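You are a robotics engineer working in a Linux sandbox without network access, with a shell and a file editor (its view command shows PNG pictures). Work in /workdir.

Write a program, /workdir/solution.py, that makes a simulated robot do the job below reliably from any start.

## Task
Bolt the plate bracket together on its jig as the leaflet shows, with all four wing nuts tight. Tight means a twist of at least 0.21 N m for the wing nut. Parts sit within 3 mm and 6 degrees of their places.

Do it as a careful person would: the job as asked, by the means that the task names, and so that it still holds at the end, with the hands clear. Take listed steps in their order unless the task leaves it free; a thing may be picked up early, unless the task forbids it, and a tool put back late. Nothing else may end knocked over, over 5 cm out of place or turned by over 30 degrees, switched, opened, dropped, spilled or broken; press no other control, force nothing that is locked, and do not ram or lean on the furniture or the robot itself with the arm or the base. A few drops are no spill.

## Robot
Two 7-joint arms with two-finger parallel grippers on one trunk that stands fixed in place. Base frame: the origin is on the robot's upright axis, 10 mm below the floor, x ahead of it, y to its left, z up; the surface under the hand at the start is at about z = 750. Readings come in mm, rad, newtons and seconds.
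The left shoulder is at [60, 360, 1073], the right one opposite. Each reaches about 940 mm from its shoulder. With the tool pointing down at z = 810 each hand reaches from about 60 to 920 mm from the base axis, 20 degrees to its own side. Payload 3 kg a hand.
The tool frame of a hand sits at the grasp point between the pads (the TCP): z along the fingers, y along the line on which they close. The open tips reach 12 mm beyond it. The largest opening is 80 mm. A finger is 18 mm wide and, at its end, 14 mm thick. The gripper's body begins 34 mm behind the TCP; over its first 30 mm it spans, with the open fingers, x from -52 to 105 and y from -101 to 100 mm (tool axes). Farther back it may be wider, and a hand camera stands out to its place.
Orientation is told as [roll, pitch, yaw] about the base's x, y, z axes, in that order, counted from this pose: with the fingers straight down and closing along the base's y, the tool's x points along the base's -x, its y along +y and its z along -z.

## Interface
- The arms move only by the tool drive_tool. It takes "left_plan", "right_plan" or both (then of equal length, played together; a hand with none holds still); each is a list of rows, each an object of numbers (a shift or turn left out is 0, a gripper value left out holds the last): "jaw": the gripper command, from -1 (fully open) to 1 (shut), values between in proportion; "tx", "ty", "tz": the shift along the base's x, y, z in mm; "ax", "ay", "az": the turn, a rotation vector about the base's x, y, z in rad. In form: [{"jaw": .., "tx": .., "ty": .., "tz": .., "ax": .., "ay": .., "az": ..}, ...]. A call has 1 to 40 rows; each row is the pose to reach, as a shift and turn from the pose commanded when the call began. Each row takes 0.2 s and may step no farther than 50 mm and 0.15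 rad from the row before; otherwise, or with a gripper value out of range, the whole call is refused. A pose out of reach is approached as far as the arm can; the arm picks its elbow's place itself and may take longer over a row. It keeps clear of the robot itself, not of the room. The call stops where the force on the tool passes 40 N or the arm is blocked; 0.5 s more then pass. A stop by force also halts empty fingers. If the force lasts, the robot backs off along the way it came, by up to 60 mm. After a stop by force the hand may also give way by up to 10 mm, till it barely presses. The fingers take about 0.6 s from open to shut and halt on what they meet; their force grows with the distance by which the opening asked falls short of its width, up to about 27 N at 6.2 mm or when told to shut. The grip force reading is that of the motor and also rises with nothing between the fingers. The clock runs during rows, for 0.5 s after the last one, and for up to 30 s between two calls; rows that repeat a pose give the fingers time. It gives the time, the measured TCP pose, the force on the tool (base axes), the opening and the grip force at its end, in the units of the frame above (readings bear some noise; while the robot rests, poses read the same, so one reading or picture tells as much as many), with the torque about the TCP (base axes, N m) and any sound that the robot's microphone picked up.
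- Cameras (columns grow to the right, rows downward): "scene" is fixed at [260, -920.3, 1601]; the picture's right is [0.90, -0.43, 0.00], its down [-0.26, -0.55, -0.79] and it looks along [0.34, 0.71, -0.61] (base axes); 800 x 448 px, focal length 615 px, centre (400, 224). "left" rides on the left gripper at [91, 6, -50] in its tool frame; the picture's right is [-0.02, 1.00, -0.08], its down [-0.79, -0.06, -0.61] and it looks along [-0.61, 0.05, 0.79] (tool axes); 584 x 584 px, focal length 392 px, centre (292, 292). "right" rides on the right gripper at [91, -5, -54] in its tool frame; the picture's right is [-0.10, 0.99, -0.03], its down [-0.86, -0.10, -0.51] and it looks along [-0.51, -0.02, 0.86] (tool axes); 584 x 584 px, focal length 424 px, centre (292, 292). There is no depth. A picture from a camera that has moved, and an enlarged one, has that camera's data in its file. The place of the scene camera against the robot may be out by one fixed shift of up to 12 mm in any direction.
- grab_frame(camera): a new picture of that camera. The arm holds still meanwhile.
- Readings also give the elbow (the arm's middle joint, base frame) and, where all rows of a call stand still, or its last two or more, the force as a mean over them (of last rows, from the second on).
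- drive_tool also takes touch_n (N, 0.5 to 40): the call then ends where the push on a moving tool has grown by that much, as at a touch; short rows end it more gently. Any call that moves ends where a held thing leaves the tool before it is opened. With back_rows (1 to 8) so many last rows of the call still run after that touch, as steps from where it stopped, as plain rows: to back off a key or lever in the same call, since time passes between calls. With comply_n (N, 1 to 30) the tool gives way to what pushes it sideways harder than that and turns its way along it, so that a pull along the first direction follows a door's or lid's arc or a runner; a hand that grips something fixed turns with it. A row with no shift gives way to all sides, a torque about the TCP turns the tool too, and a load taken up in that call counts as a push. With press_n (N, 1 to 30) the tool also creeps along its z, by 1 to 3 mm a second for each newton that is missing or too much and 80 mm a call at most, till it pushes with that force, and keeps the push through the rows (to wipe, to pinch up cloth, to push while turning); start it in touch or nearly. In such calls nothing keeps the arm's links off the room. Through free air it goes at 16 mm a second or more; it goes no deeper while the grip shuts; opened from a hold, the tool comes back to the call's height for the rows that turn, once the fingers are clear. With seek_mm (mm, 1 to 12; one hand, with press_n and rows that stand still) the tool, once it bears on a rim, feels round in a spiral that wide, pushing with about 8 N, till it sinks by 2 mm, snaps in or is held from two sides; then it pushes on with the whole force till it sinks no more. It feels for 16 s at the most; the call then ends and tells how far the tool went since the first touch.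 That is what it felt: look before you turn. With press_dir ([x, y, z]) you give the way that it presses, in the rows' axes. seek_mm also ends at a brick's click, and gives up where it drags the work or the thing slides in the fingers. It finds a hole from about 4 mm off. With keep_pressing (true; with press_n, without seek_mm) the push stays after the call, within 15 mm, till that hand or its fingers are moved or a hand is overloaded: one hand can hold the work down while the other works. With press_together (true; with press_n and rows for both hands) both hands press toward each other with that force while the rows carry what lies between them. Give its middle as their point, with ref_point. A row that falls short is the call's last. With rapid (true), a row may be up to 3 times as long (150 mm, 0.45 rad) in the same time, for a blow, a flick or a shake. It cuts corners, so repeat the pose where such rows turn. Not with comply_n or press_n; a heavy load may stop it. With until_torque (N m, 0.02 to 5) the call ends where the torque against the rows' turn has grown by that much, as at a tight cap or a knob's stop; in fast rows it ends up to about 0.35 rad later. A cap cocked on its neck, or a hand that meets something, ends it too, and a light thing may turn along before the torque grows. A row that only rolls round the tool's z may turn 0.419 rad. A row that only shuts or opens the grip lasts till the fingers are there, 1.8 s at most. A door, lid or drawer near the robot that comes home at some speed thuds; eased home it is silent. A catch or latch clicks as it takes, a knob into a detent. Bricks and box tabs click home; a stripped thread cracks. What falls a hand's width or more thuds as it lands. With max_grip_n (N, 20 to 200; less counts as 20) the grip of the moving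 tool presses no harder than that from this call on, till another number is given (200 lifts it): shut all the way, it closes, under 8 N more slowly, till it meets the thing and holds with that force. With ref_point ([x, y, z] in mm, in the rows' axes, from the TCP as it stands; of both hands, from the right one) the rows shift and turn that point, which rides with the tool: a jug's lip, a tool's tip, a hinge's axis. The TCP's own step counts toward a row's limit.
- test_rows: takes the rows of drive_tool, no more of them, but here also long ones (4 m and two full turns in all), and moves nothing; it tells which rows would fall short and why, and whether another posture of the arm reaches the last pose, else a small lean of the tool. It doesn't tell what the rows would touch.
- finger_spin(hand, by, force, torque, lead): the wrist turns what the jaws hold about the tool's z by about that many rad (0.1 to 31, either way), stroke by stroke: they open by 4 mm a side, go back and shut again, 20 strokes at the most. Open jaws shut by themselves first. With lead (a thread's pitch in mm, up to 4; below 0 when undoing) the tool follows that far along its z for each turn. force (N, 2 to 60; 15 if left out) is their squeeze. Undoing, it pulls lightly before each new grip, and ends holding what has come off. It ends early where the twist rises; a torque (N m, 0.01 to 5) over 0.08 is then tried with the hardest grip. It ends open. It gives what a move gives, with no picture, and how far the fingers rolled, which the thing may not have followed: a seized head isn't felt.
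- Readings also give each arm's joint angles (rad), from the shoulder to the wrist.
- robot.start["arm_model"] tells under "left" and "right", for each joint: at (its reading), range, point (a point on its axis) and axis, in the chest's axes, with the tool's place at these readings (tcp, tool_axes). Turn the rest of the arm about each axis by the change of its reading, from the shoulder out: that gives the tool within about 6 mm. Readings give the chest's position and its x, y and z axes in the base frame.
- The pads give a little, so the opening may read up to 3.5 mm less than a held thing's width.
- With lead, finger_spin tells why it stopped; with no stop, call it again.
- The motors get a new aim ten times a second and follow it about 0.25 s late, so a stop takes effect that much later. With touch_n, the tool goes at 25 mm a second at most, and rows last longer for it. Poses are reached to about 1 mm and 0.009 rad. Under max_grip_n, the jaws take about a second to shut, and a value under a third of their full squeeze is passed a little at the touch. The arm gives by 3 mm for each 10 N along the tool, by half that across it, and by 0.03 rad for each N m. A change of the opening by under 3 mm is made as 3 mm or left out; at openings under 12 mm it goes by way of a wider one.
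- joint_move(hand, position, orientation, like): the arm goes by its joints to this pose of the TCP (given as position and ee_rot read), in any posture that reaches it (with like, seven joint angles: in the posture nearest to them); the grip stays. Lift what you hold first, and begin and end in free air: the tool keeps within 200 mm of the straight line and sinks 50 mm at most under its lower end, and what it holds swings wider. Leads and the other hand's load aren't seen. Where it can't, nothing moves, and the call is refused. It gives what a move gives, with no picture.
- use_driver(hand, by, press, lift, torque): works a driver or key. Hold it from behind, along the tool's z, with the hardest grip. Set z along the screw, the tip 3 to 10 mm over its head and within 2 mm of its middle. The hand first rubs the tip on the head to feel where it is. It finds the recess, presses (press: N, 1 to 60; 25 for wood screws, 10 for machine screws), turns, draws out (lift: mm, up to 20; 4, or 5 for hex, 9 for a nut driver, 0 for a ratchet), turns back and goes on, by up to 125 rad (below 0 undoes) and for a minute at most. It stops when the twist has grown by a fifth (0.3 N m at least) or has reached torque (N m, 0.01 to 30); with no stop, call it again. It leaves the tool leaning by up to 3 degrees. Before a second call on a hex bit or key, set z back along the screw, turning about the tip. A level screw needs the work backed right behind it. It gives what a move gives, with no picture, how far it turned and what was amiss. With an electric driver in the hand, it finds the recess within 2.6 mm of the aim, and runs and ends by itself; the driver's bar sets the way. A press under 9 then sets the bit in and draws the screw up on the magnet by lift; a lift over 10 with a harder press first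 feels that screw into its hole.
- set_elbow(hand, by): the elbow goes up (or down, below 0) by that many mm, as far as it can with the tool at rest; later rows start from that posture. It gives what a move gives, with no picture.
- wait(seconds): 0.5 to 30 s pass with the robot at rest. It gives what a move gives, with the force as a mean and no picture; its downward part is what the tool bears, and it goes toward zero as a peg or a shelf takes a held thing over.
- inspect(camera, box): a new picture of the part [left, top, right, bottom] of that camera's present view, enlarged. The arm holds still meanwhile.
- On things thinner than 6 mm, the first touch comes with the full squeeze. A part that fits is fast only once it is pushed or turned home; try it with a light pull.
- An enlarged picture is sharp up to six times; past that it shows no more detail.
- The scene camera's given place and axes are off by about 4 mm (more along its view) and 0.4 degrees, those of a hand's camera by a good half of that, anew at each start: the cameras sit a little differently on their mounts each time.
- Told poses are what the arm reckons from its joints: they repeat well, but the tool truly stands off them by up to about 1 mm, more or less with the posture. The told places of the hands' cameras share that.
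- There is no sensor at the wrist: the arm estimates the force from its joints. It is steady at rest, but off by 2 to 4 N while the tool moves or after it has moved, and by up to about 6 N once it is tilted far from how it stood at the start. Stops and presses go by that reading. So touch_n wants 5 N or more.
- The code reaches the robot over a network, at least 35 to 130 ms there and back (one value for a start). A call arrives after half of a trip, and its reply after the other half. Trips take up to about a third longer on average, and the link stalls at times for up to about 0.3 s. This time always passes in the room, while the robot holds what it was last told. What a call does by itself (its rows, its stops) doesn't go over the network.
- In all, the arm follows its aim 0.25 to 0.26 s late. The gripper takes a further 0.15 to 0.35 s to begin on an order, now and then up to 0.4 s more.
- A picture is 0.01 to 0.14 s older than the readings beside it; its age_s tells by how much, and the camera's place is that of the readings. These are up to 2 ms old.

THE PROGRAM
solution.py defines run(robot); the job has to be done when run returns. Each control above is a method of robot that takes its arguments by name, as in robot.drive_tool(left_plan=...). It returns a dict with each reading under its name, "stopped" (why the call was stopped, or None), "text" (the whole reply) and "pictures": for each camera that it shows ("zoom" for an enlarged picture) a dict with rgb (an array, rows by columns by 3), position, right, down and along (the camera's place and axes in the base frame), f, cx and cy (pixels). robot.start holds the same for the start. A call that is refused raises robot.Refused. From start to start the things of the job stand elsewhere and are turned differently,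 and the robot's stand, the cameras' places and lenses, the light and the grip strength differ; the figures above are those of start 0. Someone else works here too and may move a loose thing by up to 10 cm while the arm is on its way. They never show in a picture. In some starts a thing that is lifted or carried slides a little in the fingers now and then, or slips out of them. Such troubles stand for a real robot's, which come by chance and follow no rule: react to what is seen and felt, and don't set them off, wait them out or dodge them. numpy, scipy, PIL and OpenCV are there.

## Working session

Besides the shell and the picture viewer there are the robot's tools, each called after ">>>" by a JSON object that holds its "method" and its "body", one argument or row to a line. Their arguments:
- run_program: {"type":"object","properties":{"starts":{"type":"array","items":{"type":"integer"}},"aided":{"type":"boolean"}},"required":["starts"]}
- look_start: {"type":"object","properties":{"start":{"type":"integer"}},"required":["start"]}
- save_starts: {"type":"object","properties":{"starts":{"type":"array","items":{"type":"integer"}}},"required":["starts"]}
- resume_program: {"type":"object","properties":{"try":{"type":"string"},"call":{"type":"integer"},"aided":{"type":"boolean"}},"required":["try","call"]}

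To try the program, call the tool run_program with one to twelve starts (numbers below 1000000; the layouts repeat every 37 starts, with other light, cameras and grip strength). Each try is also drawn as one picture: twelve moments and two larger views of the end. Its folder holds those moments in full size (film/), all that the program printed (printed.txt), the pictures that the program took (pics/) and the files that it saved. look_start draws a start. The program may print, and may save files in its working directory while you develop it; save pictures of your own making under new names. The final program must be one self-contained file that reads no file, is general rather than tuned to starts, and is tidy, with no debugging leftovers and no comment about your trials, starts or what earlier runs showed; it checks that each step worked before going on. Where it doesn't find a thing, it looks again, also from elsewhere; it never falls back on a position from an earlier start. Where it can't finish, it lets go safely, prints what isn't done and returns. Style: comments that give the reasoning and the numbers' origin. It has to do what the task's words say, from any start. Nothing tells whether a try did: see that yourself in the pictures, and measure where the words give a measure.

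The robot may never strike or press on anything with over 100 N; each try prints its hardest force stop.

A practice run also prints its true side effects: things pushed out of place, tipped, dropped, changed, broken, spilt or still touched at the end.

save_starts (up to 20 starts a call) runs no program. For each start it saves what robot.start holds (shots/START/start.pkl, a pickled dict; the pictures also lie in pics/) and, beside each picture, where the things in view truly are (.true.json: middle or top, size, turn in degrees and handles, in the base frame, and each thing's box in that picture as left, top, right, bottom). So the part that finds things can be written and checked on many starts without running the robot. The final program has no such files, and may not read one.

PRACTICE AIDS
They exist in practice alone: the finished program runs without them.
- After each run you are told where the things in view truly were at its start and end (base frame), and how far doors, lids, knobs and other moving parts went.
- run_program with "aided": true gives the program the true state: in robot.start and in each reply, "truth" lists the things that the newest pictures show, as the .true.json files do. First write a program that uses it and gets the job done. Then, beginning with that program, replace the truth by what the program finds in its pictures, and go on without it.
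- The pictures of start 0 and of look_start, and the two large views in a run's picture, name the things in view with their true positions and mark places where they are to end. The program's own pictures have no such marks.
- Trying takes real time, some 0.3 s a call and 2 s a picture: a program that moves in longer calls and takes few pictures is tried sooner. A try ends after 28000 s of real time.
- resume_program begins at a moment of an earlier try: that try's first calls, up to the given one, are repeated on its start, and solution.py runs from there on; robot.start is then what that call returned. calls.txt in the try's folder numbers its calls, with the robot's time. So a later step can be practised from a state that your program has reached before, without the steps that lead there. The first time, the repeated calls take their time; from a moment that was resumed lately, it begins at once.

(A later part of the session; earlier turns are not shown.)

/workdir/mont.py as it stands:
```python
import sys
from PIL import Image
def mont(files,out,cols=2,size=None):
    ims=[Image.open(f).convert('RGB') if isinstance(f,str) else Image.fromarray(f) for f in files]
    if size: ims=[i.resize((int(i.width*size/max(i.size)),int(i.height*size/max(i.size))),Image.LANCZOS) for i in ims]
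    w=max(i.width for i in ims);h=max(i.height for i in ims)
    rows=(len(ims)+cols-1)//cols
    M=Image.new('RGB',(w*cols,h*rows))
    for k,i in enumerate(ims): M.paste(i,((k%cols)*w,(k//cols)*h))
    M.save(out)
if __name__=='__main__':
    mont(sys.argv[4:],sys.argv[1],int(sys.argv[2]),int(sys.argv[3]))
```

```bash
cd /workdir; d=$(ls -d runs/* | tail -1); head -14 $d/printed.txt | cut -c1-220; python3 mont.py tmp/a.png 5 360 $d/d0*.png; tail -15 $d/calls.txt | head -4
```

```text
nut [-161.4   172.93    6.44] [-0.77  0.64 -0.  ] [-0.61 -0.73  0.31] 0.91 0.6
at 167.6 [474.8 340.4 768.8] yaw -39.4 F [-0.5  1.1  0.1] T [-0.02 -0.03 -0.1 ] w 40.3 0.1 None []
0 [475.54 339.96 768.57]
shut 169.8 [474.8 340.4 768.8] yaw -39.4 F [-0.5  1.1  0. ] T [-0.01  0.   -0.09] w 30.2 39.1 None []
up 171.8 [475.2 340.1 808.4] yaw -39.4 F [ 0.9  1.7 -1. ] T [-0.21  0.14 -0.11] w 30.2 38.7 None []
lifted [ 0.02 -0.92  0.12] [-0.83 -0.54  0.3 ] 0.91
nut [-161.12  172.92    6.05] [-0.77  0.64  0.01] [-0.6  -0.73  0.31] 0.9 0.6
at 190.4 [475.1 340.4 768.8] yaw -39.8 F [-0.3  2.8  3. ] T [-0.26  0.25  0.04] w 40.3 0.2 None []
0 [475.83 339.96 767.57]
shut 192.2 [476.  340.  768.6] yaw -39.8 F [-1.   2.   5.4] T [-0.27  0.18 -0.02] w 30.2 39.3 None []
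up 194.2 [475.3 339.9 807.6] yaw -39.9 F [ 1.2  1.9 -0.1] T [-0.1   0.18 -0.08] w 30.2 39.1 None []
lifted [-0.55 -0.48 -0.17] [-0.37  0.09 -1.05] 0.93
nut [-161.08  173.15    6.34] [-0.77  0.63  0.  ] [-0.6  -0.74  0.31] 0.89 0.6
at 210.8 [477.9 338.3 769.7] yaw -39.5 F [-0.1  1.2  1.5] T [-0.07  0.09  0.08] w 40.3 0.1 None []
148 266.7 s inspect
149 269.5 s drive_tool
150 269.6 s inspect
151 272.8 s drive_tool
```

View /workdir/tmp/a.png

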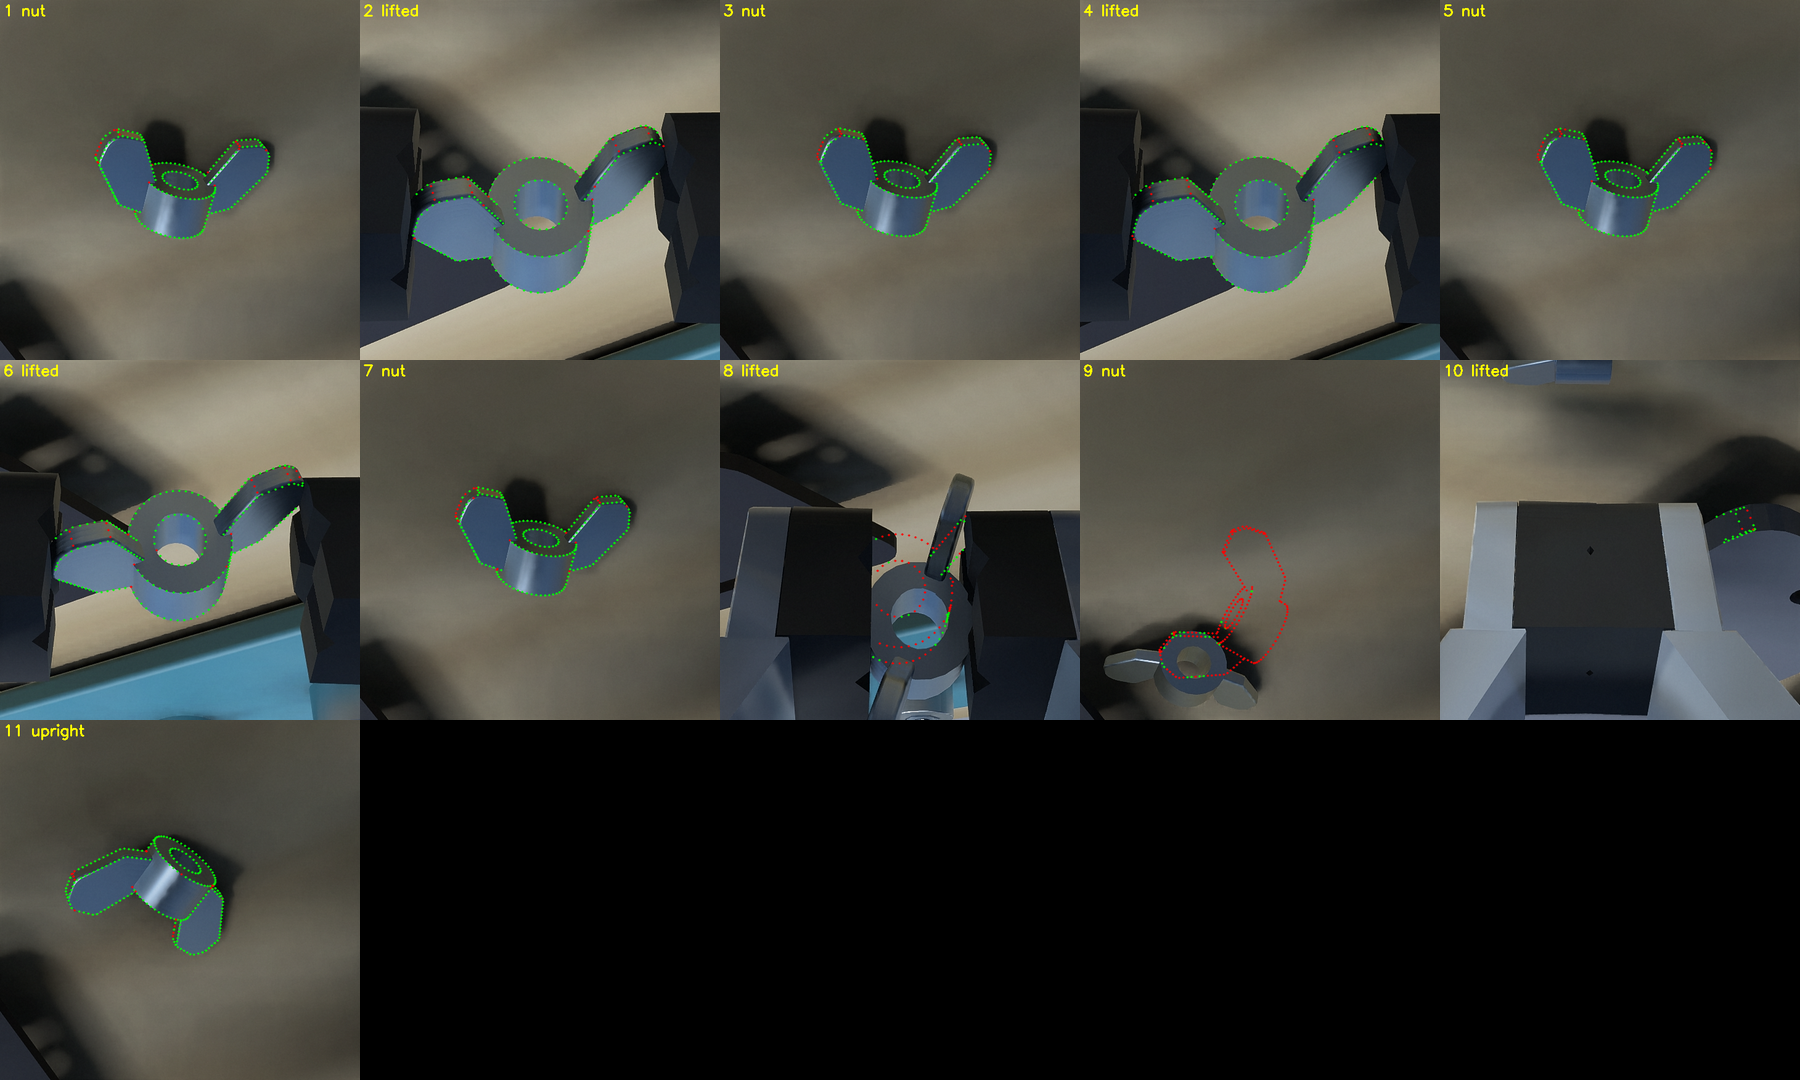

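```bash
cd /workdir && ls && wc -l src/*.py && cat src/a_base.py src/b_shape.py src/c_kit.py
```

```text
dev.py
e1.py
e2.py
e3.py
e4.py
e5.py
e6.py
lib0.py
m1.py
mont.py
ortho.py
pics
runs
shots
solution.py
src
start0
tmp
x0.py
x1.py
   81 src/a_base.py
   83 src/b_shape.py
   51 src/c_kit.py
  204 src/d_view.py
   87 src/e_arm.py
  506 total
import functools
import itertools

import cv2
import numpy as np
from scipy.optimize import least_squares
from scipy.spatial import cKDTree
from scipy.spatial.transform import Rotation

# ---------------------------------------------------------------------------
# Poses: 4x4 matrices in the base frame, mm and rad.
# ---------------------------------------------------------------------------

UP = np.array([0.0, 0.0, 1.0])
DEG = np.pi / 180


def shift(x, y=None, z=None):
    pose = np.eye(4)
    pose[:3, 3] = x if y is None else (x, y, z)
    return pose


def turn(x, y=None, z=None):
    pose = np.eye(4)
    pose[:3, :3] = cv2.Rodrigues(np.array(x if y is None else (x, y, z), float))[0]
    return pose


def inverse(pose):
    back = np.eye(4)
    back[:3, :3] = pose[:3, :3].T
    back[:3, 3] = -pose[:3, :3].T @ pose[:3, 3]
    return back


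def apply(pose, points):
    return np.asarray(points, float) @ pose[:3, :3].T + pose[:3, 3]


def rotvec(pose):
    return Rotation.from_matrix(pose[:3, :3]).as_rotvec()


def placed(pose, point):
    """The pose's orientation at another point."""
    pose = pose.copy()
    pose[:3, 3] = point
    return pose


def about(point, rotation):
    """The motion that turns things about a point."""
    return shift(point) @ rotation @ shift(-np.asarray(point))


def unit(vector):
    return vector / np.maximum(np.linalg.norm(vector, axis=-1, keepdims=True), 1e-9)


def wrap(angle, period=2 * np.pi):
    return (angle + period / 2) % period - period / 2


def heading(vector):
    return np.arctan2(vector[1], vector[0])


def tilt(pose):
    return np.arccos(np.clip(pose[2, 2], -1, 1))


def aligning(a, b):
    """The shortest turn that takes direction a to direction b."""
    axis = np.cross(a, b)
    return turn(unit(axis) * np.arctan2(np.linalg.norm(axis), np.dot(a, b)))


DOWN = turn(0, np.pi, 0)  # fingers straight down, hand camera on the robot's side


# ---------------------------------------------------------------------------
# Shapes: unions of convex solids, with the edges that a camera can see.
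# ---------------------------------------------------------------------------

def ring(radius, z, corners=24, x=0.0, y=0.0):
    angles = np.arange(corners) * 2 * np.pi / corners
    return np.c_[x + radius * np.cos(angles), y + radius * np.sin(angles), np.full(corners, z)]


def oblong(half_x, half_y, z, radius=0.0, x=0.0, y=0.0):
    """A rectangle, its corners rounded by the radius."""
    points = []
    for quarter, (sx, sy) in enumerate(((1, 1), (-1, 1), (-1, -1), (1, -1))):
        for angle in (quarter + np.linspace(0, 1, 5 if radius else 1)) * np.pi / 2:
            points.append((x + sx * (half_x - radius) + radius * np.cos(angle),
                           y + sy * (half_y - radius) + radius * np.sin(angle), z))
    return np.array(points)


def prism(outline, height):
    return outline, outline + height * UP


def block(xs, ys, zs):
    return prism(oblong(np.ptp(xs) / 2, np.ptp(ys) / 2, min(zs), 0, np.mean(xs), np.mean(ys)), np.ptp(zs))


class Shape:
    """Solids are pairs of outlines joined corner by corner. Rims are outlines
    drawn on a face (the mouths of holes), each with that face's normal."""

    def __init__(self, solids, rims=(), spacing=0.8):
        self.solids = solids
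        self.planes = []
        edges = []
        for low, high in solids:
            middle = (low.mean(0) + high.mean(0)) / 2
            low_next, high_next = np.roll(low, -1, 0), np.roll(high, -1, 0)
            sides = unit(np.cross(low_next - low, high - low))
            sides *= np.sign(np.sum(sides * (low - middle), 1))[:, None]
            cap = unit(np.cross(low, low_next).sum(0))
            cap *= np.sign(cap @ (high[0] - middle))
            self.planes.append((np.vstack([sides, cap, -cap]),
                                np.r_[np.sum(sides * low, 1), cap @ high[0], -cap @ low[0]]))
            for i, side in enumerate(sides):
                edges += [(low[i], low_next[i], side, -cap), (high[i], high_next[i], side, cap),
                          (low[i], high[i], side, sides[i - 1])]
        for outline, normal in rims:
            edges += [(a, b, normal, np.zeros(3)) for a, b in zip(outline, np.roll(outline, -1, 0))]
        samples = []
        for a, b, one, other in edges:
            count = max(1, round(np.linalg.norm(b - a) / spacing))
            samples += [(a + (b - a) * (k + 0.5) / count, unit(b - a), one, other) for k in range(count)]
        self.points, self.tangents, self.one, self.other = np.array(samples).transpose(1, 0, 2)
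        self.sharp = np.sum(self.one * self.other, 1) < np.cos(40 * DEG)
        self.corners = np.vstack([np.vstack(solid) for solid in solids])
        self.middle = (self.corners.min(0) + self.corners.max(0)) / 2
        self.radius = np.linalg.norm(self.corners - self.middle, axis=1).max()

    def hides(self, points, eye):
        """Which points have a solid between them and the eye (all in the shape's frame)."""
        hidden = np.zeros(len(points), bool)
        for normals, offsets in self.planes:
            room = offsets - 0.03 - points @ normals.T  # shrunk, so that no edge hides itself
            rate = (eye - points) @ normals.T
            crossing = room / np.where(np.abs(rate) < 1e-9, 1e-9, rate)
            hidden |= np.where(rate < 0, crossing, 0).max(1) < np.where(rate < 0, 1, crossing).min(1)
        return hidden

    def distance(self, points):
        """A lower bound of each point's distance from the shape; below 0 inside."""
        return np.min([(points @ normals.T - offsets).max(1) for normals, offsets in self.planes], 0)

    def edges(self, pose, eye):
        """Points and tangents of the outline and the creases seen from the eye."""
        eye = apply(inverse(pose), eye)
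        one = np.sum((eye - self.points) * self.one, 1) > 0
        other = np.sum((eye - self.points) * self.other, 1) > 0
        seen = np.flatnonzero((one ^ other) | (self.sharp & one & other))
        seen = seen[~self.hides(self.points[seen], eye)]
        return apply(pose, self.points[seen]), self.tangents[seen] @ pose[:3, :3].T


# ---------------------------------------------------------------------------
# The kit, measured in close-up pictures. A part's frame has its origin in the
# middle of its foot and z up as it is assembled. The board's frame lies on the
# board's top under the middle of the jig, y along the row of sockets.
# ---------------------------------------------------------------------------

HEX = 1 / np.sqrt(3)  # a hexagon's corner radius for each mm across its flats
STATIONS = (-90.0, -30.0, 30.0, 90.0)  # sockets along the jig, holes along the plates
TABLE = -9.0
JIG_TOP = 10.0
SOCKET_TOP = 21.6
SOCKET_FLOOR = 17.8
REST_TOP = 14.0
PEG_TOP = 9.7
BOLT_LENGTH = 38.8
BOARD_X, BOARD_Y = (-227.0, 100.0), (-385.0, 385.0)
PEGS = [(-86.0, -170.0 - 58 * k) for k in range(4)]
WOOD_RINGS = [(54.0, -170.0 - 58 * k) for k in range(4)]
WING = np.array([(4, 1.1), (10.9, 3.3), (16.1, 11.1), (15.3, 14.8), (13.4, 16.5), (9.1, 15.9), (4, 6.1)])


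def tube(radius, bore, height, x=0.0, y=0.0):
    """The solid and the two rims of a bored cylinder."""
    return ([prism(ring(radius, 0, 24, x, y), height)],
            [(ring(bore, 0, 24, x, y), -UP), (ring(bore, height, 24, x, y), UP)])


def sheet(thickness, slotted):
    holes = [ring(3.6, thickness, 24, 0, y) for y in STATIONS]
    slots = [oblong(2.5, 15, thickness, 0, x, y) for x in (-17, 17) for y in (-60, 60)] if slotted else []
    return Shape([prism(oblong(28, 104, 0, 9), thickness)], [(rim, UP) for rim in holes + slots], 2.0)


def wing_nut():
    hub, rims = tube(6.5, 3.25, 8.0)
    wings = [tuple(np.c_[side * WING[:, 0], np.full(len(WING), y), WING[:, 1]] for y in (-1.27, 1.27))
             for side in (1, -1)]
    return Shape(hub + wings, rims)


def bolt_end(length):
    """The chamfered end of a bolt's shank, as far as it stands out."""
    chamfer = BOLT_LENGTH - 1.0
    return [(ring(3, BOLT_LENGTH - length), ring(3, chamfer)), (ring(3, chamfer), ring(2, BOLT_LENGTH))]


BOLT_SHAPE = Shape([prism(ring(10 * HEX, 0, 6), 3.9)] + bolt_end(BOLT_LENGTH - 3.9))
SOCKET = Shape([prism(ring(10.4, JIG_TOP), SOCKET_TOP - JIG_TOP)], [(ring(10.6 * HEX, SOCKET_TOP, 6), UP)], 0.6)
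WOOD_RING = Shape(*tube(11, 6.5, 5))
```

```bash
cd /workdir && cat src/d_view.py src/e_arm.py
```

```text
# ---------------------------------------------------------------------------
# Seeing. Colours and light change and bright metal mirrors its surroundings,
# so things are found by their edges: those are crisp, while shadows and the
# wood's grain are soft.
# ---------------------------------------------------------------------------

def crisp_gradients(image):
    """Colour gradients along columns and rows, less their smooth part."""
    band = cv2.GaussianBlur(image, (0, 0), 1.0) - cv2.GaussianBlur(image, (0, 0), 4.0)
    return cv2.Sobel(band, -1, 1, 0, scale=1 / 8), cv2.Sobel(band, -1, 0, 1, scale=1 / 8)


def sample(image, pixels):
    pixels = (pixels - 0.5).astype(np.float32)  # a pixel's middle is half a pixel in
    return cv2.remap(image, pixels[..., 0], pixels[..., 1], cv2.INTER_LINEAR, borderMode=cv2.BORDER_REPLICATE)


def camera_pose(picture):
    left, _, right = np.linalg.svd(np.c_[picture["right"], picture["down"], picture["along"]])
    pose = shift(picture["position"])
    pose[:3, :3] = left @ right
    return pose


class View:
    """A picture, its camera's pose and the (shape, pose) pairs known to block it."""

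    def __init__(self, picture, correction=np.eye(4), screens=()):
        self.rgb = picture["rgb"]
        self.focal = picture["f"]
        self.centre = np.array([picture["cx"], picture["cy"]])
        self.pose = camera_pose(picture) @ correction
        self.screens = list(screens)

    @property
    def eye(self):
        return self.pose[:3, 3]

    def gradients(self):
        """Scaled so that 1 is a faint edge: three times the picture's grain."""
        across, down = crisp_gradients(self.rgb.astype(np.float32))
        grain = np.percentile(np.sqrt((across ** 2 + down ** 2).sum(2))[::3, ::3], 40)
        return np.array([across, down]) / max(3 * grain, 0.8)

    def edge_pixels(self):
        """A mask of thin edges, and the direction across the edge at each pixel."""
        across, down = self.gradients
        xx, yy, xy = (across * across).sum(2), (down * down).sum(2), (across * down).sum(2)
        strength, angle = np.sqrt(xx + yy), np.arctan2(2 * xy, xx - yy) / 2
        thin = cv2.Canny(*[(100 * strength * part).astype(np.int16) for part in (np.cos(angle), np.sin(angle))],
                         100, 160, L2gradient=True)
        return (thin > 0) & (strength > 0.3 * cv2.dilate(strength, np.ones((11, 11), np.uint8))), angle

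    def edge_distances(self):
        """For each of 12 directions, the distance (px) to the nearest edge that runs so."""
        edges, angle = self.edge_pixels
        return np.array([cv2.distanceTransform(
            (~(edges & (np.abs(wrap(angle - k * np.pi / 12, np.pi)) < 20 * DEG))).astype(np.uint8), cv2.DIST_L2, 3)
            for k in range(12)])

    def project(self, points):
        local = apply(inverse(self.pose), points)
        return self.centre + self.focal * local[..., :2] / np.maximum(local[..., 2:], 1)

    def frames(self, pixels):
        return np.all((pixels > 4) & (pixels < np.array(self.rgb.shape[1::-1]) - 4), -1)

    def shows(self, points):
        seen = self.frames(self.project(points))
        for shape, pose in self.screens:
            back = inverse(pose)
            seen[seen] = ~shape.hides(apply(back, points[seen]), apply(back, self.eye))
        return seen

    def edge_offsets(self, shape, pose, reach):
        """For each visible edge point of the shape: the direction across the edge
        and across the line of sight, and how far that way (mm, up to the reach)
        the picture has an edge; NaN where it has none."""
        points, tangents = shape.edges(pose, self.eye)
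        seen = self.shows(points)
        points, tangents = points[seen], tangents[seen]
        if not len(points):
            return points, tangents, np.zeros(0)
        sideways = unit(np.cross(tangents, points - self.eye))
        pixels = self.project(points)
        along = unit(self.project(points + 0.1 * tangents) - pixels)
        normals = along[:, ::-1] * (1, -1)
        scale = np.sum((self.project(points + 0.1 * sideways) - pixels) * normals, 1) / 0.1
        span = max(2.0, reach * np.median(np.abs(scale)))
        steps = np.arange(-np.ceil(span) - 1, np.ceil(span) + 2)
        lines = pixels[:, None] + steps[:, None] * normals[:, None]
        across, down = (sample(gradient, lines) for gradient in self.gradients)
        nx, ny = normals.T[:, :, None, None]
        strength = np.linalg.norm(across * nx + down * ny, axis=2)
        askew = np.linalg.norm(across * ny - down * nx, axis=2)[:, 1:-1]
        before, here, after = strength[:, :-2], strength[:, 1:-1], strength[:, 2:]
        # The filter rings: a strong edge has side lobes of a fifth of its height.
        crest = cv2.dilate(strength, np.ones((1, 13), np.uint8))[:, 1:-1]
        peak = (here >= before) & (here > after) & (here > 1) & (here > 1.5 * askew) & (here > 0.3 * crest)
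        merit = peak * np.minimum(here, 4) ** 0.5 * np.exp(-(steps[1:-1] / span) ** 2)
        rows, best = np.arange(len(points)), merit.argmax(1)
        before, here, after = before[rows, best], here[rows, best], after[rows, best]
        found = steps[best + 1] + 0.5 * (before - after) / np.minimum(before - 2 * here + after, -1e-6)
        return points, sideways, np.where(merit[rows, best] > 0, found / scale, np.nan)

    def on_level(self, pixels, z):
        """Where the lines of sight through the pixels meet a height."""
        flat = (np.asarray(pixels, float) - self.centre) / self.focal
        rays = np.concatenate([flat, np.ones_like(flat[..., :1])], -1) @ self.pose[:3, :3].T
        return self.eye + rays * (z - self.eye[2]) / np.minimum(rays[..., 2:], -1e-3)

    def likeness(self, shape, pose, shifts, slack):
        """For each shift of the pose, how near (0 to 1) the shape's edges come to the picture's."""
        points, tangents = shape.edges(pose, self.eye)
        seen = np.flatnonzero(self.shows(points))
        if len(seen) < 0.2 * len(points):
            return np.zeros(len(shifts))
        seen = seen[np.linspace(0, len(seen) - 1, 70).astype(int)]
        points = points[seen]
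        along = self.project(points + 0.1 * tangents[seen]) - self.project(points)
        directions = np.round(np.arctan2(along[:, 0], -along[:, 1]) * 12 / np.pi).astype(int) % 12
        local = apply(inverse(self.pose), points).T[:, None] + (shifts @ self.pose[:3, :3]).T[..., None]
        columns, rows = (np.clip(self.centre[k] + self.focal * local[k] / local[2], 0,
                                 self.rgb.shape[1 - k] - 1).astype(int) for k in (0, 1))
        gaps = self.edge_distances[directions, rows, columns] * self.pixel_size(pose[:3, 3]) / slack
        return np.mean(1 / (1 + gaps ** 2), 1)

    def pixel_size(self, point):
        return np.linalg.norm(point - self.eye) / self.focal

    def support(self, shape, pose):
        """The share of the shape's visible edges that the picture bears out."""
        slack = max(0.22, 0.9 * self.pixel_size(pose[:3, 3]))
        offsets = self.edge_offsets(shape, pose, slack)[2]
        return np.sum(np.abs(offsets) < slack) / max(len(offsets), 20)


def edge_equations(view, shape, pose, reach):
    """Weighted equations for a small shift and turn of the shape about its middle."""
    points, sideways, offsets = view.edge_offsets(shape, pose, reach)
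    found = np.isfinite(offsets)
    points, sideways, offsets = points[found], sideways[found], offsets[found]
    noise = max(reach / 3, 0.5 * view.pixel_size(pose[:3, 3]))
    weights = 1 / np.sqrt(noise ** 2 + offsets ** 2) / 3  # neighbours' errors are alike: 9 count as one
    return points, sideways * weights[:, None], offsets * weights


def fit(views, shape, guess, doubt, reach=2.0):
    """Move the shape's edges onto the pictures' edges. The doubt is that of the guess:
    three shifts and three turns in the base's axes. Gives the pose and its support."""
    pose, moved = guess, np.zeros(6)
    stiffness = np.diag(1 / np.square(doubt))
    for width in np.repeat(np.geomspace(reach, 0.3, 4), 2):
        middle = apply(pose, shape.middle)
        normal, pull = stiffness.copy(), -stiffness @ moved
        for view in views:
            points, sideways, offsets = edge_equations(view, shape, pose, width)
            rows = np.c_[sideways, np.cross(points - middle, sideways)]
            normal += rows.T @ rows
            pull += rows.T @ offsets
        step = np.linalg.solve(normal, pull)
        moved += step
        pose = shift(step[:3]) @ about(middle, turn(step[3:])) @ pose
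    return pose, np.mean([view.support(shape, pose) for view in views])


def grid(reach, step, axes=(0, 1)):
    """Shifts that fill a square, along two of the axes."""
    line = np.arange(-int(reach / step), int(reach / step) + 1) * step
    shifts = np.zeros((len(line) ** 2, 3))
    shifts[:, axes] = list(itertools.product(line, line))
    return shifts


def search(views, shape, guesses, shifts, doubt, slack=1.0, tries=4):
    """The best fit among the guessed poses, each tried at all the shifts."""
    ranked = []
    for guess in guesses:
        likeness = sum(view.likeness(shape, guess, shifts, slack) for view in views)
        ranked.append((likeness.max(), shift(shifts[likeness.argmax()]) @ guess))
    ranked.sort(key=lambda entry: -entry[0])
    return max((fit(views, shape, guess, doubt, 1.5 * slack) for _, guess in ranked[:tries]),
               key=lambda result: result[1])


def calibrate(views, shape, sightings):
    """Find the error of a camera's told mount from one landmark's pose as each view has
    it: all lines of sight must meet in one point. Gives the correction and that point."""
    rays = [unit(apply(inverse(view.pose) @ pose, shape.corners.max(0) * UP)) for view, pose in zip(views, sightings)]
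    point = np.mean([apply(pose, shape.corners.max(0) * UP) for pose in sightings], 0)

    def misfit(x):
        correction = shift(x[:3]) @ turn(x[3:6])
        misses = [np.cross(ray, apply(inverse(view.pose @ correction), x[6:])) for view, ray in zip(views, rays)]
        # Readings are steady to 0.1 mm; the mount is told to a few mm and 0.25 degrees.
        return np.r_[np.ravel(misses) / 0.15, x[:3] / 4, x[3:6] / 0.004]

    result = least_squares(misfit, np.r_[np.zeros(6), point], loss="soft_l1", f_scale=2)
    return shift(result.x[:3]) @ turn(result.x[3:6]), result.x[6:], result.fun[:-6] * 0.15


# ---------------------------------------------------------------------------
# An arm and its hand.
# ---------------------------------------------------------------------------

FINGERTIP = 12.0  # beyond the TCP
AIM_STEP = np.array([0.8] * 3 + [0.0087] * 3)  # the smallest shifts and turns that the arm makes
FINGER = Shape([block((-9.5, 9.5), (-0.3, 14.5), (-6.5, 12.5)),
                (oblong(11, 6, -36, 0, 0, 21), oblong(10, 4, -6, 0, 0, 11.5))], spacing=50)


class Arm:
    def __init__(self, robot, side):
        self.robot, self.side = robot, side
        self.read(robot.start)
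        self.aim = self.pose  # the commanded pose, which the rows count from
        model = robot.start["arm_model"][side]
        self.shoulder = np.add(model["point"][0], robot.start["chest position"])
        self.roll_range = np.sort(np.array(model["range"][6]) * (1 if side == "left" else -1))
        picture = robot.start["pictures"].get(side) or robot.grab_frame(camera=side)["pictures"][side]
        self.mount = inverse(self.pose) @ camera_pose(picture)
        self.focal, self.picture_size = picture["f"], len(picture["rgb"])
        self.correction = np.eye(4)

    def read(self, reply):
        self.pose = shift(reply[self.side + "_position"])
        self.pose[:3, :3] = Rotation.from_euler("xyz", reply[self.side + "_ee_rot"]).as_matrix() @ DOWN[:3, :3]
        self.force = np.array(reply[self.side + "_wrist_force"])
        self.torque = np.array(reply[self.side + "_torque"])
        self.width = reply[self.side + "_width"]
        self.reply = reply
        return reply["stopped"]

    def drive(self, poses, opening=None, stride=40.0, swing=0.14, rest=0, **options):
        """Go through the poses in rows of at most stride (mm) and swing (rad), then
        stand still for so many rows. Gives why the arm was stopped, or None."""
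        path = [self.aim]
        for pose in poses:
            start = path[-1]
            way, angle = pose[:3, 3] - start[:3, 3], rotvec(pose @ inverse(start))
            count = int(max(1, np.ceil(np.linalg.norm(way) / stride), np.ceil(np.linalg.norm(angle) / swing)))
            path += [placed(turn(angle * share) @ start, start[:3, 3] + way * share)
                     for share in np.arange(1, count + 1) / count]
        path = path[1:] + path[-1:] * rest
        for first in range(0, len(path), 40):
            part = path[first:first + 40]
            rows = [dict(zip(("tx", "ty", "tz", "ax", "ay", "az"),
                             np.r_[pose[:3, 3] - self.aim[:3, 3], rotvec(pose @ inverse(self.aim))].tolist()))
                    for pose in part]
            if opening is not None:
                rows[0]["jaw"] = float(1 - opening / 40)
            stopped = self.read(self.robot.drive_tool(**{self.side + "_plan": rows}, **options))
            self.aim = self.pose if stopped else part[-1]
            if stopped:
                return stopped
        return None

    def error(self, pose):
        return np.r_[pose[:3, 3] - self.pose[:3, 3], rotvec(pose @ inverse(self.pose))]

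    def settle_at(self, pose):
        """Come as near to a pose in free air as the arm's steps allow."""
        stopped = self.drive([pose], stride=12, rest=2)
        for _ in range(3):
            steps = np.trunc(self.error(pose) / AIM_STEP + 0.35 * np.sign(self.error(pose))) * AIM_STEP
            if stopped or not steps.any():
                break
            stopped = self.drive([placed(turn(steps[3:]) @ pose, pose[:3, 3] + steps[:3])], rest=2)
            self.aim = self.pose if stopped else pose
        return stopped

    def set_opening(self, opening):
        self.drive([self.aim], opening, rest=2)

    def fingers(self):
        return [(FINGER, self.pose @ turn(0, 0, angle) @ shift(0, self.width / 2, 0)) for angle in (0, np.pi)]

    def look(self, points, margin):
        """An enlarged picture of the points with a margin (mm) round them."""
        local = apply(inverse(self.pose @ self.mount @ self.correction), np.atleast_2d(points))
        pixels = self.picture_size / 2 + self.focal * local[:, :2] / local[:, 2:]
        side = np.ptp(pixels, axis=0).max() + 2 * margin * self.focal / local[:, 2].min()
        side = int(np.clip(side, self.picture_size / 6, self.picture_size))  # sharp up to six times
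        corner = np.clip((pixels.min(0) + pixels.max(0) - side) / 2, 0, self.picture_size - side).astype(int)
        reply = self.robot.inspect(camera=self.side, box=np.r_[corner, corner + side].tolist())
        return View(reply["pictures"]["zoom"], self.correction, self.fingers())
```

```bash
cd /workdir && cat dev.py mont.py x0.py x1.py; cat e6.py; ls tries* runs* 2>/dev/null | head -30
```

```text
import glob,pickle,sys,json,time
exec(''.join(open(f).read() for f in sorted(glob.glob('/workdir/src/[a-y]_*.py'))))
from mont import mont
np.set_printoptions(suppress=True,linewidth=200,precision=3)
def draw(v,items,im=None):
    im=v.rgb.copy() if im is None else im
    for sh,pose in items:
        P,s,o=v.edge_offsets(sh,pose,0.3)
        for p,k in zip(v.project(P),o):
            cv2.circle(im,(int((p[0]-.5)*16),int((p[1]-.5)*16)),20,(0,255,0) if abs(k)<max(.22,.9*v.pixel_size(pose[:3,3])) else (255,0,0),-1,cv2.LINE_AA,4)
    return im
def plan_view(v,c,half,s=15,grid=5,frame=np.eye(4)):
    g=(np.arange(2*half*s)+.5)/s-half
    X,Y=np.meshgrid(g,-g)
    im=sample(v.rgb,v.project(apply(shift(c)@frame,np.stack([X,Y,0*X],-1))))
    ov=im.copy()
    if grid:
      for k in range(-(half//grid)*grid,half+1,grid):
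        i=int((k+half)*s);cv2.line(ov,(i,0),(i,9999),(255,0,0));cv2.line(ov,(0,i),(9999,i),(255,0,0))
      im=cv2.addWeighted(im,.7,ov,.3,0)
      for k in range(-(half//grid)*grid,half+1,grid):
        i=int((k+half)*s);cv2.putText(im,str(k),(i,10),0,.35,(255,255,0));cv2.putText(im,str(-k),(0,i),0,.35,(255,255,0))
    return im
def fitdims(views,make,x,pose,doubt,its=4,reach=0.5):
    x=np.array(x,float)
    pose,s=fit(views,make(x),pose,doubt,2.0)
    for it in range(its):
        sh=make(x);pose,s=fit(views,sh,pose,doubt,0.8)
        A=[];B=[]
        alts=[make(x+0.002*e) for e in np.eye(len(x))]
        for v in views:
            P,S,O=edge_equations(v,sh,pose,reach)
            Pl=apply(inverse(pose),P)
            cols=[np.sum(((al.points[cKDTree(al.points).query(Pl)[1]]-Pl)@pose[:3,:3].T).clip(-.004,.004)*S,1)/0.002 for al in alts]
            A.append(np.c_[S,np.cross(P-pose[:3,3],S),np.array(cols).T]);B.append(O)
        A=np.vstack(A);B=np.concatenate(B)
        d=np.linalg.solve(A.T@A+np.diag(1/np.r_[doubt,np.ones(len(x))]**2),A.T@B)
        x+=d[6:];pose=shift(d[:3])@about(pose[:3,3],turn(d[3:6]))@pose
    return x,pose,s
import sys
from PIL import Image
def mont(files,out,cols=2,size=None):
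    ims=[Image.open(f).convert('RGB') if isinstance(f,str) else Image.fromarray(f) for f in files]
    if size: ims=[i.resize((int(i.width*size/max(i.size)),int(i.height*size/max(i.size))),Image.LANCZOS) for i in ims]
    w=max(i.width for i in ims);h=max(i.height for i in ims)
    rows=(len(ims)+cols-1)//cols
    M=Image.new('RGB',(w*cols,h*rows))
    for k,i in enumerate(ims): M.paste(i,((k%cols)*w,(k//cols)*h))
    M.save(out)
if __name__=='__main__':
    mont(sys.argv[4:],sys.argv[1],int(sys.argv[2]),int(sys.argv[3]))
import pickle,time
np.set_printoptions(suppress=True,linewidth=200,precision=2)
N=[0]
def dbg(v,items,name=''):
    im=v.rgb.copy()
    for sh,pose in items:
        P,s,o=v.edge_offsets(sh,pose,0.3)
        for p,k in zip(v.project(P),o):
            cv2.circle(im,(int((p[0]-.5)*16),int((p[1]-.5)*16)),20,(0,255,0) if abs(k)<max(.22,.9*v.pixel_size(pose[:3,3])) else (255,0,0),-1,cv2.LINE_AA,4)
    N[0]+=1;cv2.putText(im,f'{N[0]} {name}',(5,25),0,.8,(255,255,0),2);cv2.imwrite(f'd{N[0]:03d}.png',im[...,::-1])
def st(a,t=''):
    r=a.reply
    extra=[l for l in r['text'].split('\n') if not l.startswith(('left','right','chest','time_s'))]
    print(t,r['time_s'],a.pose[:3,3],'yaw %.1f'%(heading(-a.pose[:3,0])/DEG),'F',a.force,'T',a.torque,'w',a.width,r[a.side+'_grasp_force'],r['stopped'],extra)
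def gfit(v,sh,guess,doubt,rng=4,yaws=(0,)):
    best=None
    g=np.arange(-rng,rng+.1,2.5) if rng else [0]
    for dx in g:
      for dy in g:
        for y in yaws:
          p,s=fit(v,sh,shift(dx,dy,0)@about(apply(guess,sh.middle),turn(0,0,y))@guess,doubt)
          if best is None or s>best[1]: best=p,s
    return best
LEV=[5,5,5,.001,.001,.3]
def cal(L,S,shape=None):
    shape=shape or SOCKET
    V=[];Q=[]
    for yaw,lean in ((0,0),(1.7,0),(-1.7,0),(0,0.5),(0,-0.35)):
        T=shift(S[:3,3]+[0,0,20])@turn(0,0,yaw)@turn(0,lean,0)@shift(20,0,70)@DOWN
        if yaw<0: L.drive([shift(T[:3,3])@DOWN])
        L.drive([T],rest=4)
        v=L.look(apply(S,shape.middle),20);p,s=gfit([v],shape,S,[5,5,5,.001,.001,.03],5);print(p[:3,3],s)
        V.append(v);Q.append(p)
    K,P,res=calibrate(V,shape,Q);print('cal',K[:3,3],rotvec(K)*1000,P,res)
    L.correction=K
    for v in V: v.pose=v.pose@K
    p,s=fit(V,shape,placed(Q[0],P-shape.corners.max(0)*UP),LEV);print('joint',p[:3,3],rotvec(p)/DEG,s)
    for v in V: q,s=fit([v],shape,p,LEV,1);print('  single',q[:3,3]-p[:3,3],s)
    return p
K=np.array([[0.9999999859643094, -4.39114432798491e-05, 0.0001616884847272746, 0.8314736626458931], [4.390782118695505e-05, 0.9999999987850561, 2.2405156600559583e-05, 0.5769426159493848], [-0.00016168946837359535, -2.239805689701258e-05, 0.9999999866774213, 0.14964204743272203], [0.0, 0.0, 0.0, 1.0]]);S=np.array([[0.9999295339961464, 0.011871139090215787, -5.566821787649687e-05, 643.9670618792672], [-0.011871128981317982, 0.9999295197270244, 0.0001785362473467063, 157.60922858772722], [5.7783722990210254e-05, -0.00017786282201622374, 0.9999999825129285, 758.0685766570434], [0.0, 0.0, 0.0, 1.0]])@shift(0,0,-2.0)
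NUT=wing_nut();TIP=Shape(bolt_end(7),spacing=.4)
def two(L,sh,guess,doubt,name,yaws=(0,),rng=5,h=75):
    V=[];c=apply(guess,sh.middle)
    for yaw in (-.7,.7):
        L.drive([shift(c)@turn(0,0,yaw)@shift(20,0,h)@DOWN],60,rest=4);V.append(L.look(c,sh.radius+8))
    p,s=gfit(V,sh,guess,doubt,rng,yaws);dbg(V[0],[(sh,p)],name);print(name,apply(inverse(S),p[:3,3]),p[:3,2],p[:3,0],s)
    return p
def inhand(L,sh,H,name):
    v=L.look(apply(L.pose@H,sh.middle),22);p,s=fit([v],sh,L.pose@H,[1,1,1,.1,.1,.1]);dbg(v,[(sh,p)],name)
    d=inverse(L.pose@H)@p;print(name,d[:3,3],rotvec(d)/DEG,s)
    return inverse(L.pose)@p

LY=[turn(0,0,y*DEG)@shift(0,0,6.3)@turn(0,np.pi/2,0)@turn(0,0,np.pi/2+r)@shift(0,0,-8.2) for y in range(0,360,12) for r in (-.29,0,.29)]
ST=[turn(0,0,y*DEG) for y in range(0,180,12)]
def find(L,c,name,z=None,h=75):
    V=[];c=np.r_[c[:2],S[2,3] if z is None else z]
    for yaw in (-.5,.5):
        L.drive([shift(c+[0,0,7])@turn(0,0,yaw)@shift(20,0,h)@DOWN],60,rest=3);V.append(L.look(c+[0,0,7],32))
    t=time.time()
    p,s=search(V,NUT,[shift(c)@g for g in LY+ST],grid(12,1.2),[3,3,3,.1,.1,.2]);dbg(V[0],[(NUT,p)],name);print(name,apply(inverse(S),p[:3,3]),p[:3,2],p[:3,0],round(s,2),round(time.time()-t,1))
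    return p
def inhand(L,sh,H,name):
    c=apply(L.pose@H,[0,0,11.5])
    v=L.look(apply(L.pose@H,sh.middle),22)
    p,s=search([v],sh,[about(c,turn(L.pose[:3,1]*a)@turn((L.pose@H)[:3,2]*b))@L.pose@H for a in (-.4,-.2,0,.2,.4) for b in (-.2,0,.2)],grid(4,.8,(0,2))@L.pose[:3,:3].T,[1,1,1,.1,.1,.1],.6);dbg(v,[(sh,p)],name)
    d=inverse(L.pose@H)@p;print(name,d[:3,3],rotvec(d)/DEG,round(s,2))
    return inverse(L.pose)@p
def run(robot):
    L=Arm(robot,'left');L.correction=K;zb=S[2,3]
    c=np.array([478,338,0.])
    for k,(al,dz,g) in enumerate(((0,0,200),(0,-1,200),(8,-1,200),(15,-1,200),(8,-1,20))):
        P=find(L,c,'nut')
        if P[2,2]>.5: break
        c=apply(P,[0,0,11.8]);yaw=heading(-P[:3,2])
        R=turn(0,0,yaw)@turn(0,-al*DEG,0)@DOWN
        G=shift(c[0],c[1],zb+.5+dz+4.5*np.sin(al*DEG))@R@shift(-4.5 if al else 0,0,-12)
        L.drive([shift(0,0,60)@G],40);L.settle_at(shift(0,0,4)@G);L.drive([G],rest=2);st(L,'at');print(al,G[:3,3])
        L.drive([G],0,rest=3,max_grip_n=g);st(L,'shut');H=inverse(L.pose)@P
        L.drive([shift(0,0,40)@L.aim],stride=12,rest=3);st(L,'up');H=inhand(L,NUT,H,'lifted')
        c=apply(P,NUT.middle)
        if L.width<25 : L.drive([shift(0,0,4)@G],stride=12);L.set_opening(42);L.drive([shift(0,0,60)@L.aim],stride=12);continue
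        if k<3: L.drive([shift(0,0,1.5)@G],stride=12);L.set_opening(42);L.drive([shift(0,0,60)@L.aim],stride=12);continue
        R=turn(0,0,-.2)@turn(0,46*DEG,0)@DOWN
        low=apply(R@H,NUT.corners)[:,2].min()
        G=shift(465,335,zb-low+0.3)@R
        L.drive([shift(0,0,50)@G],rest=3);H=inhand(L,NUT,H,'turned');print('tilt',tilt(G@H)/DEG,G[:3,3])
        L.settle_at(G);st(L,'down');L.set_opening(42);st(L,'open');c=apply(L.pose@H,NUT.middle)
        L.drive([shift(0,0,60)@L.aim],stride=12)
    else: P=find(L,c,'upright')
    pickle.dump(P,open('P.pkl','wb'))
    for th in (50,58,-35,-42):
        R=turn(0,0,0)@turn(0,th*DEG,0)@DOWN
        G=shift(apply(S,[-95 if th<0 else -190,135,60]))@R
        L.drive([shift(0,0,60)@G,G]);L.drive([shift(0,0,-50)@G],stride=4,touch_n=6);print('tilt',th,'contact',L.pose[2,3]-zb,L.force,L.reply['left_joint angles'])
        L.drive([shift(0,0,60)@G])
runs:
001_start0
003_start0
005_start19
006_start19
007_start19
008_start19
009_start19
```

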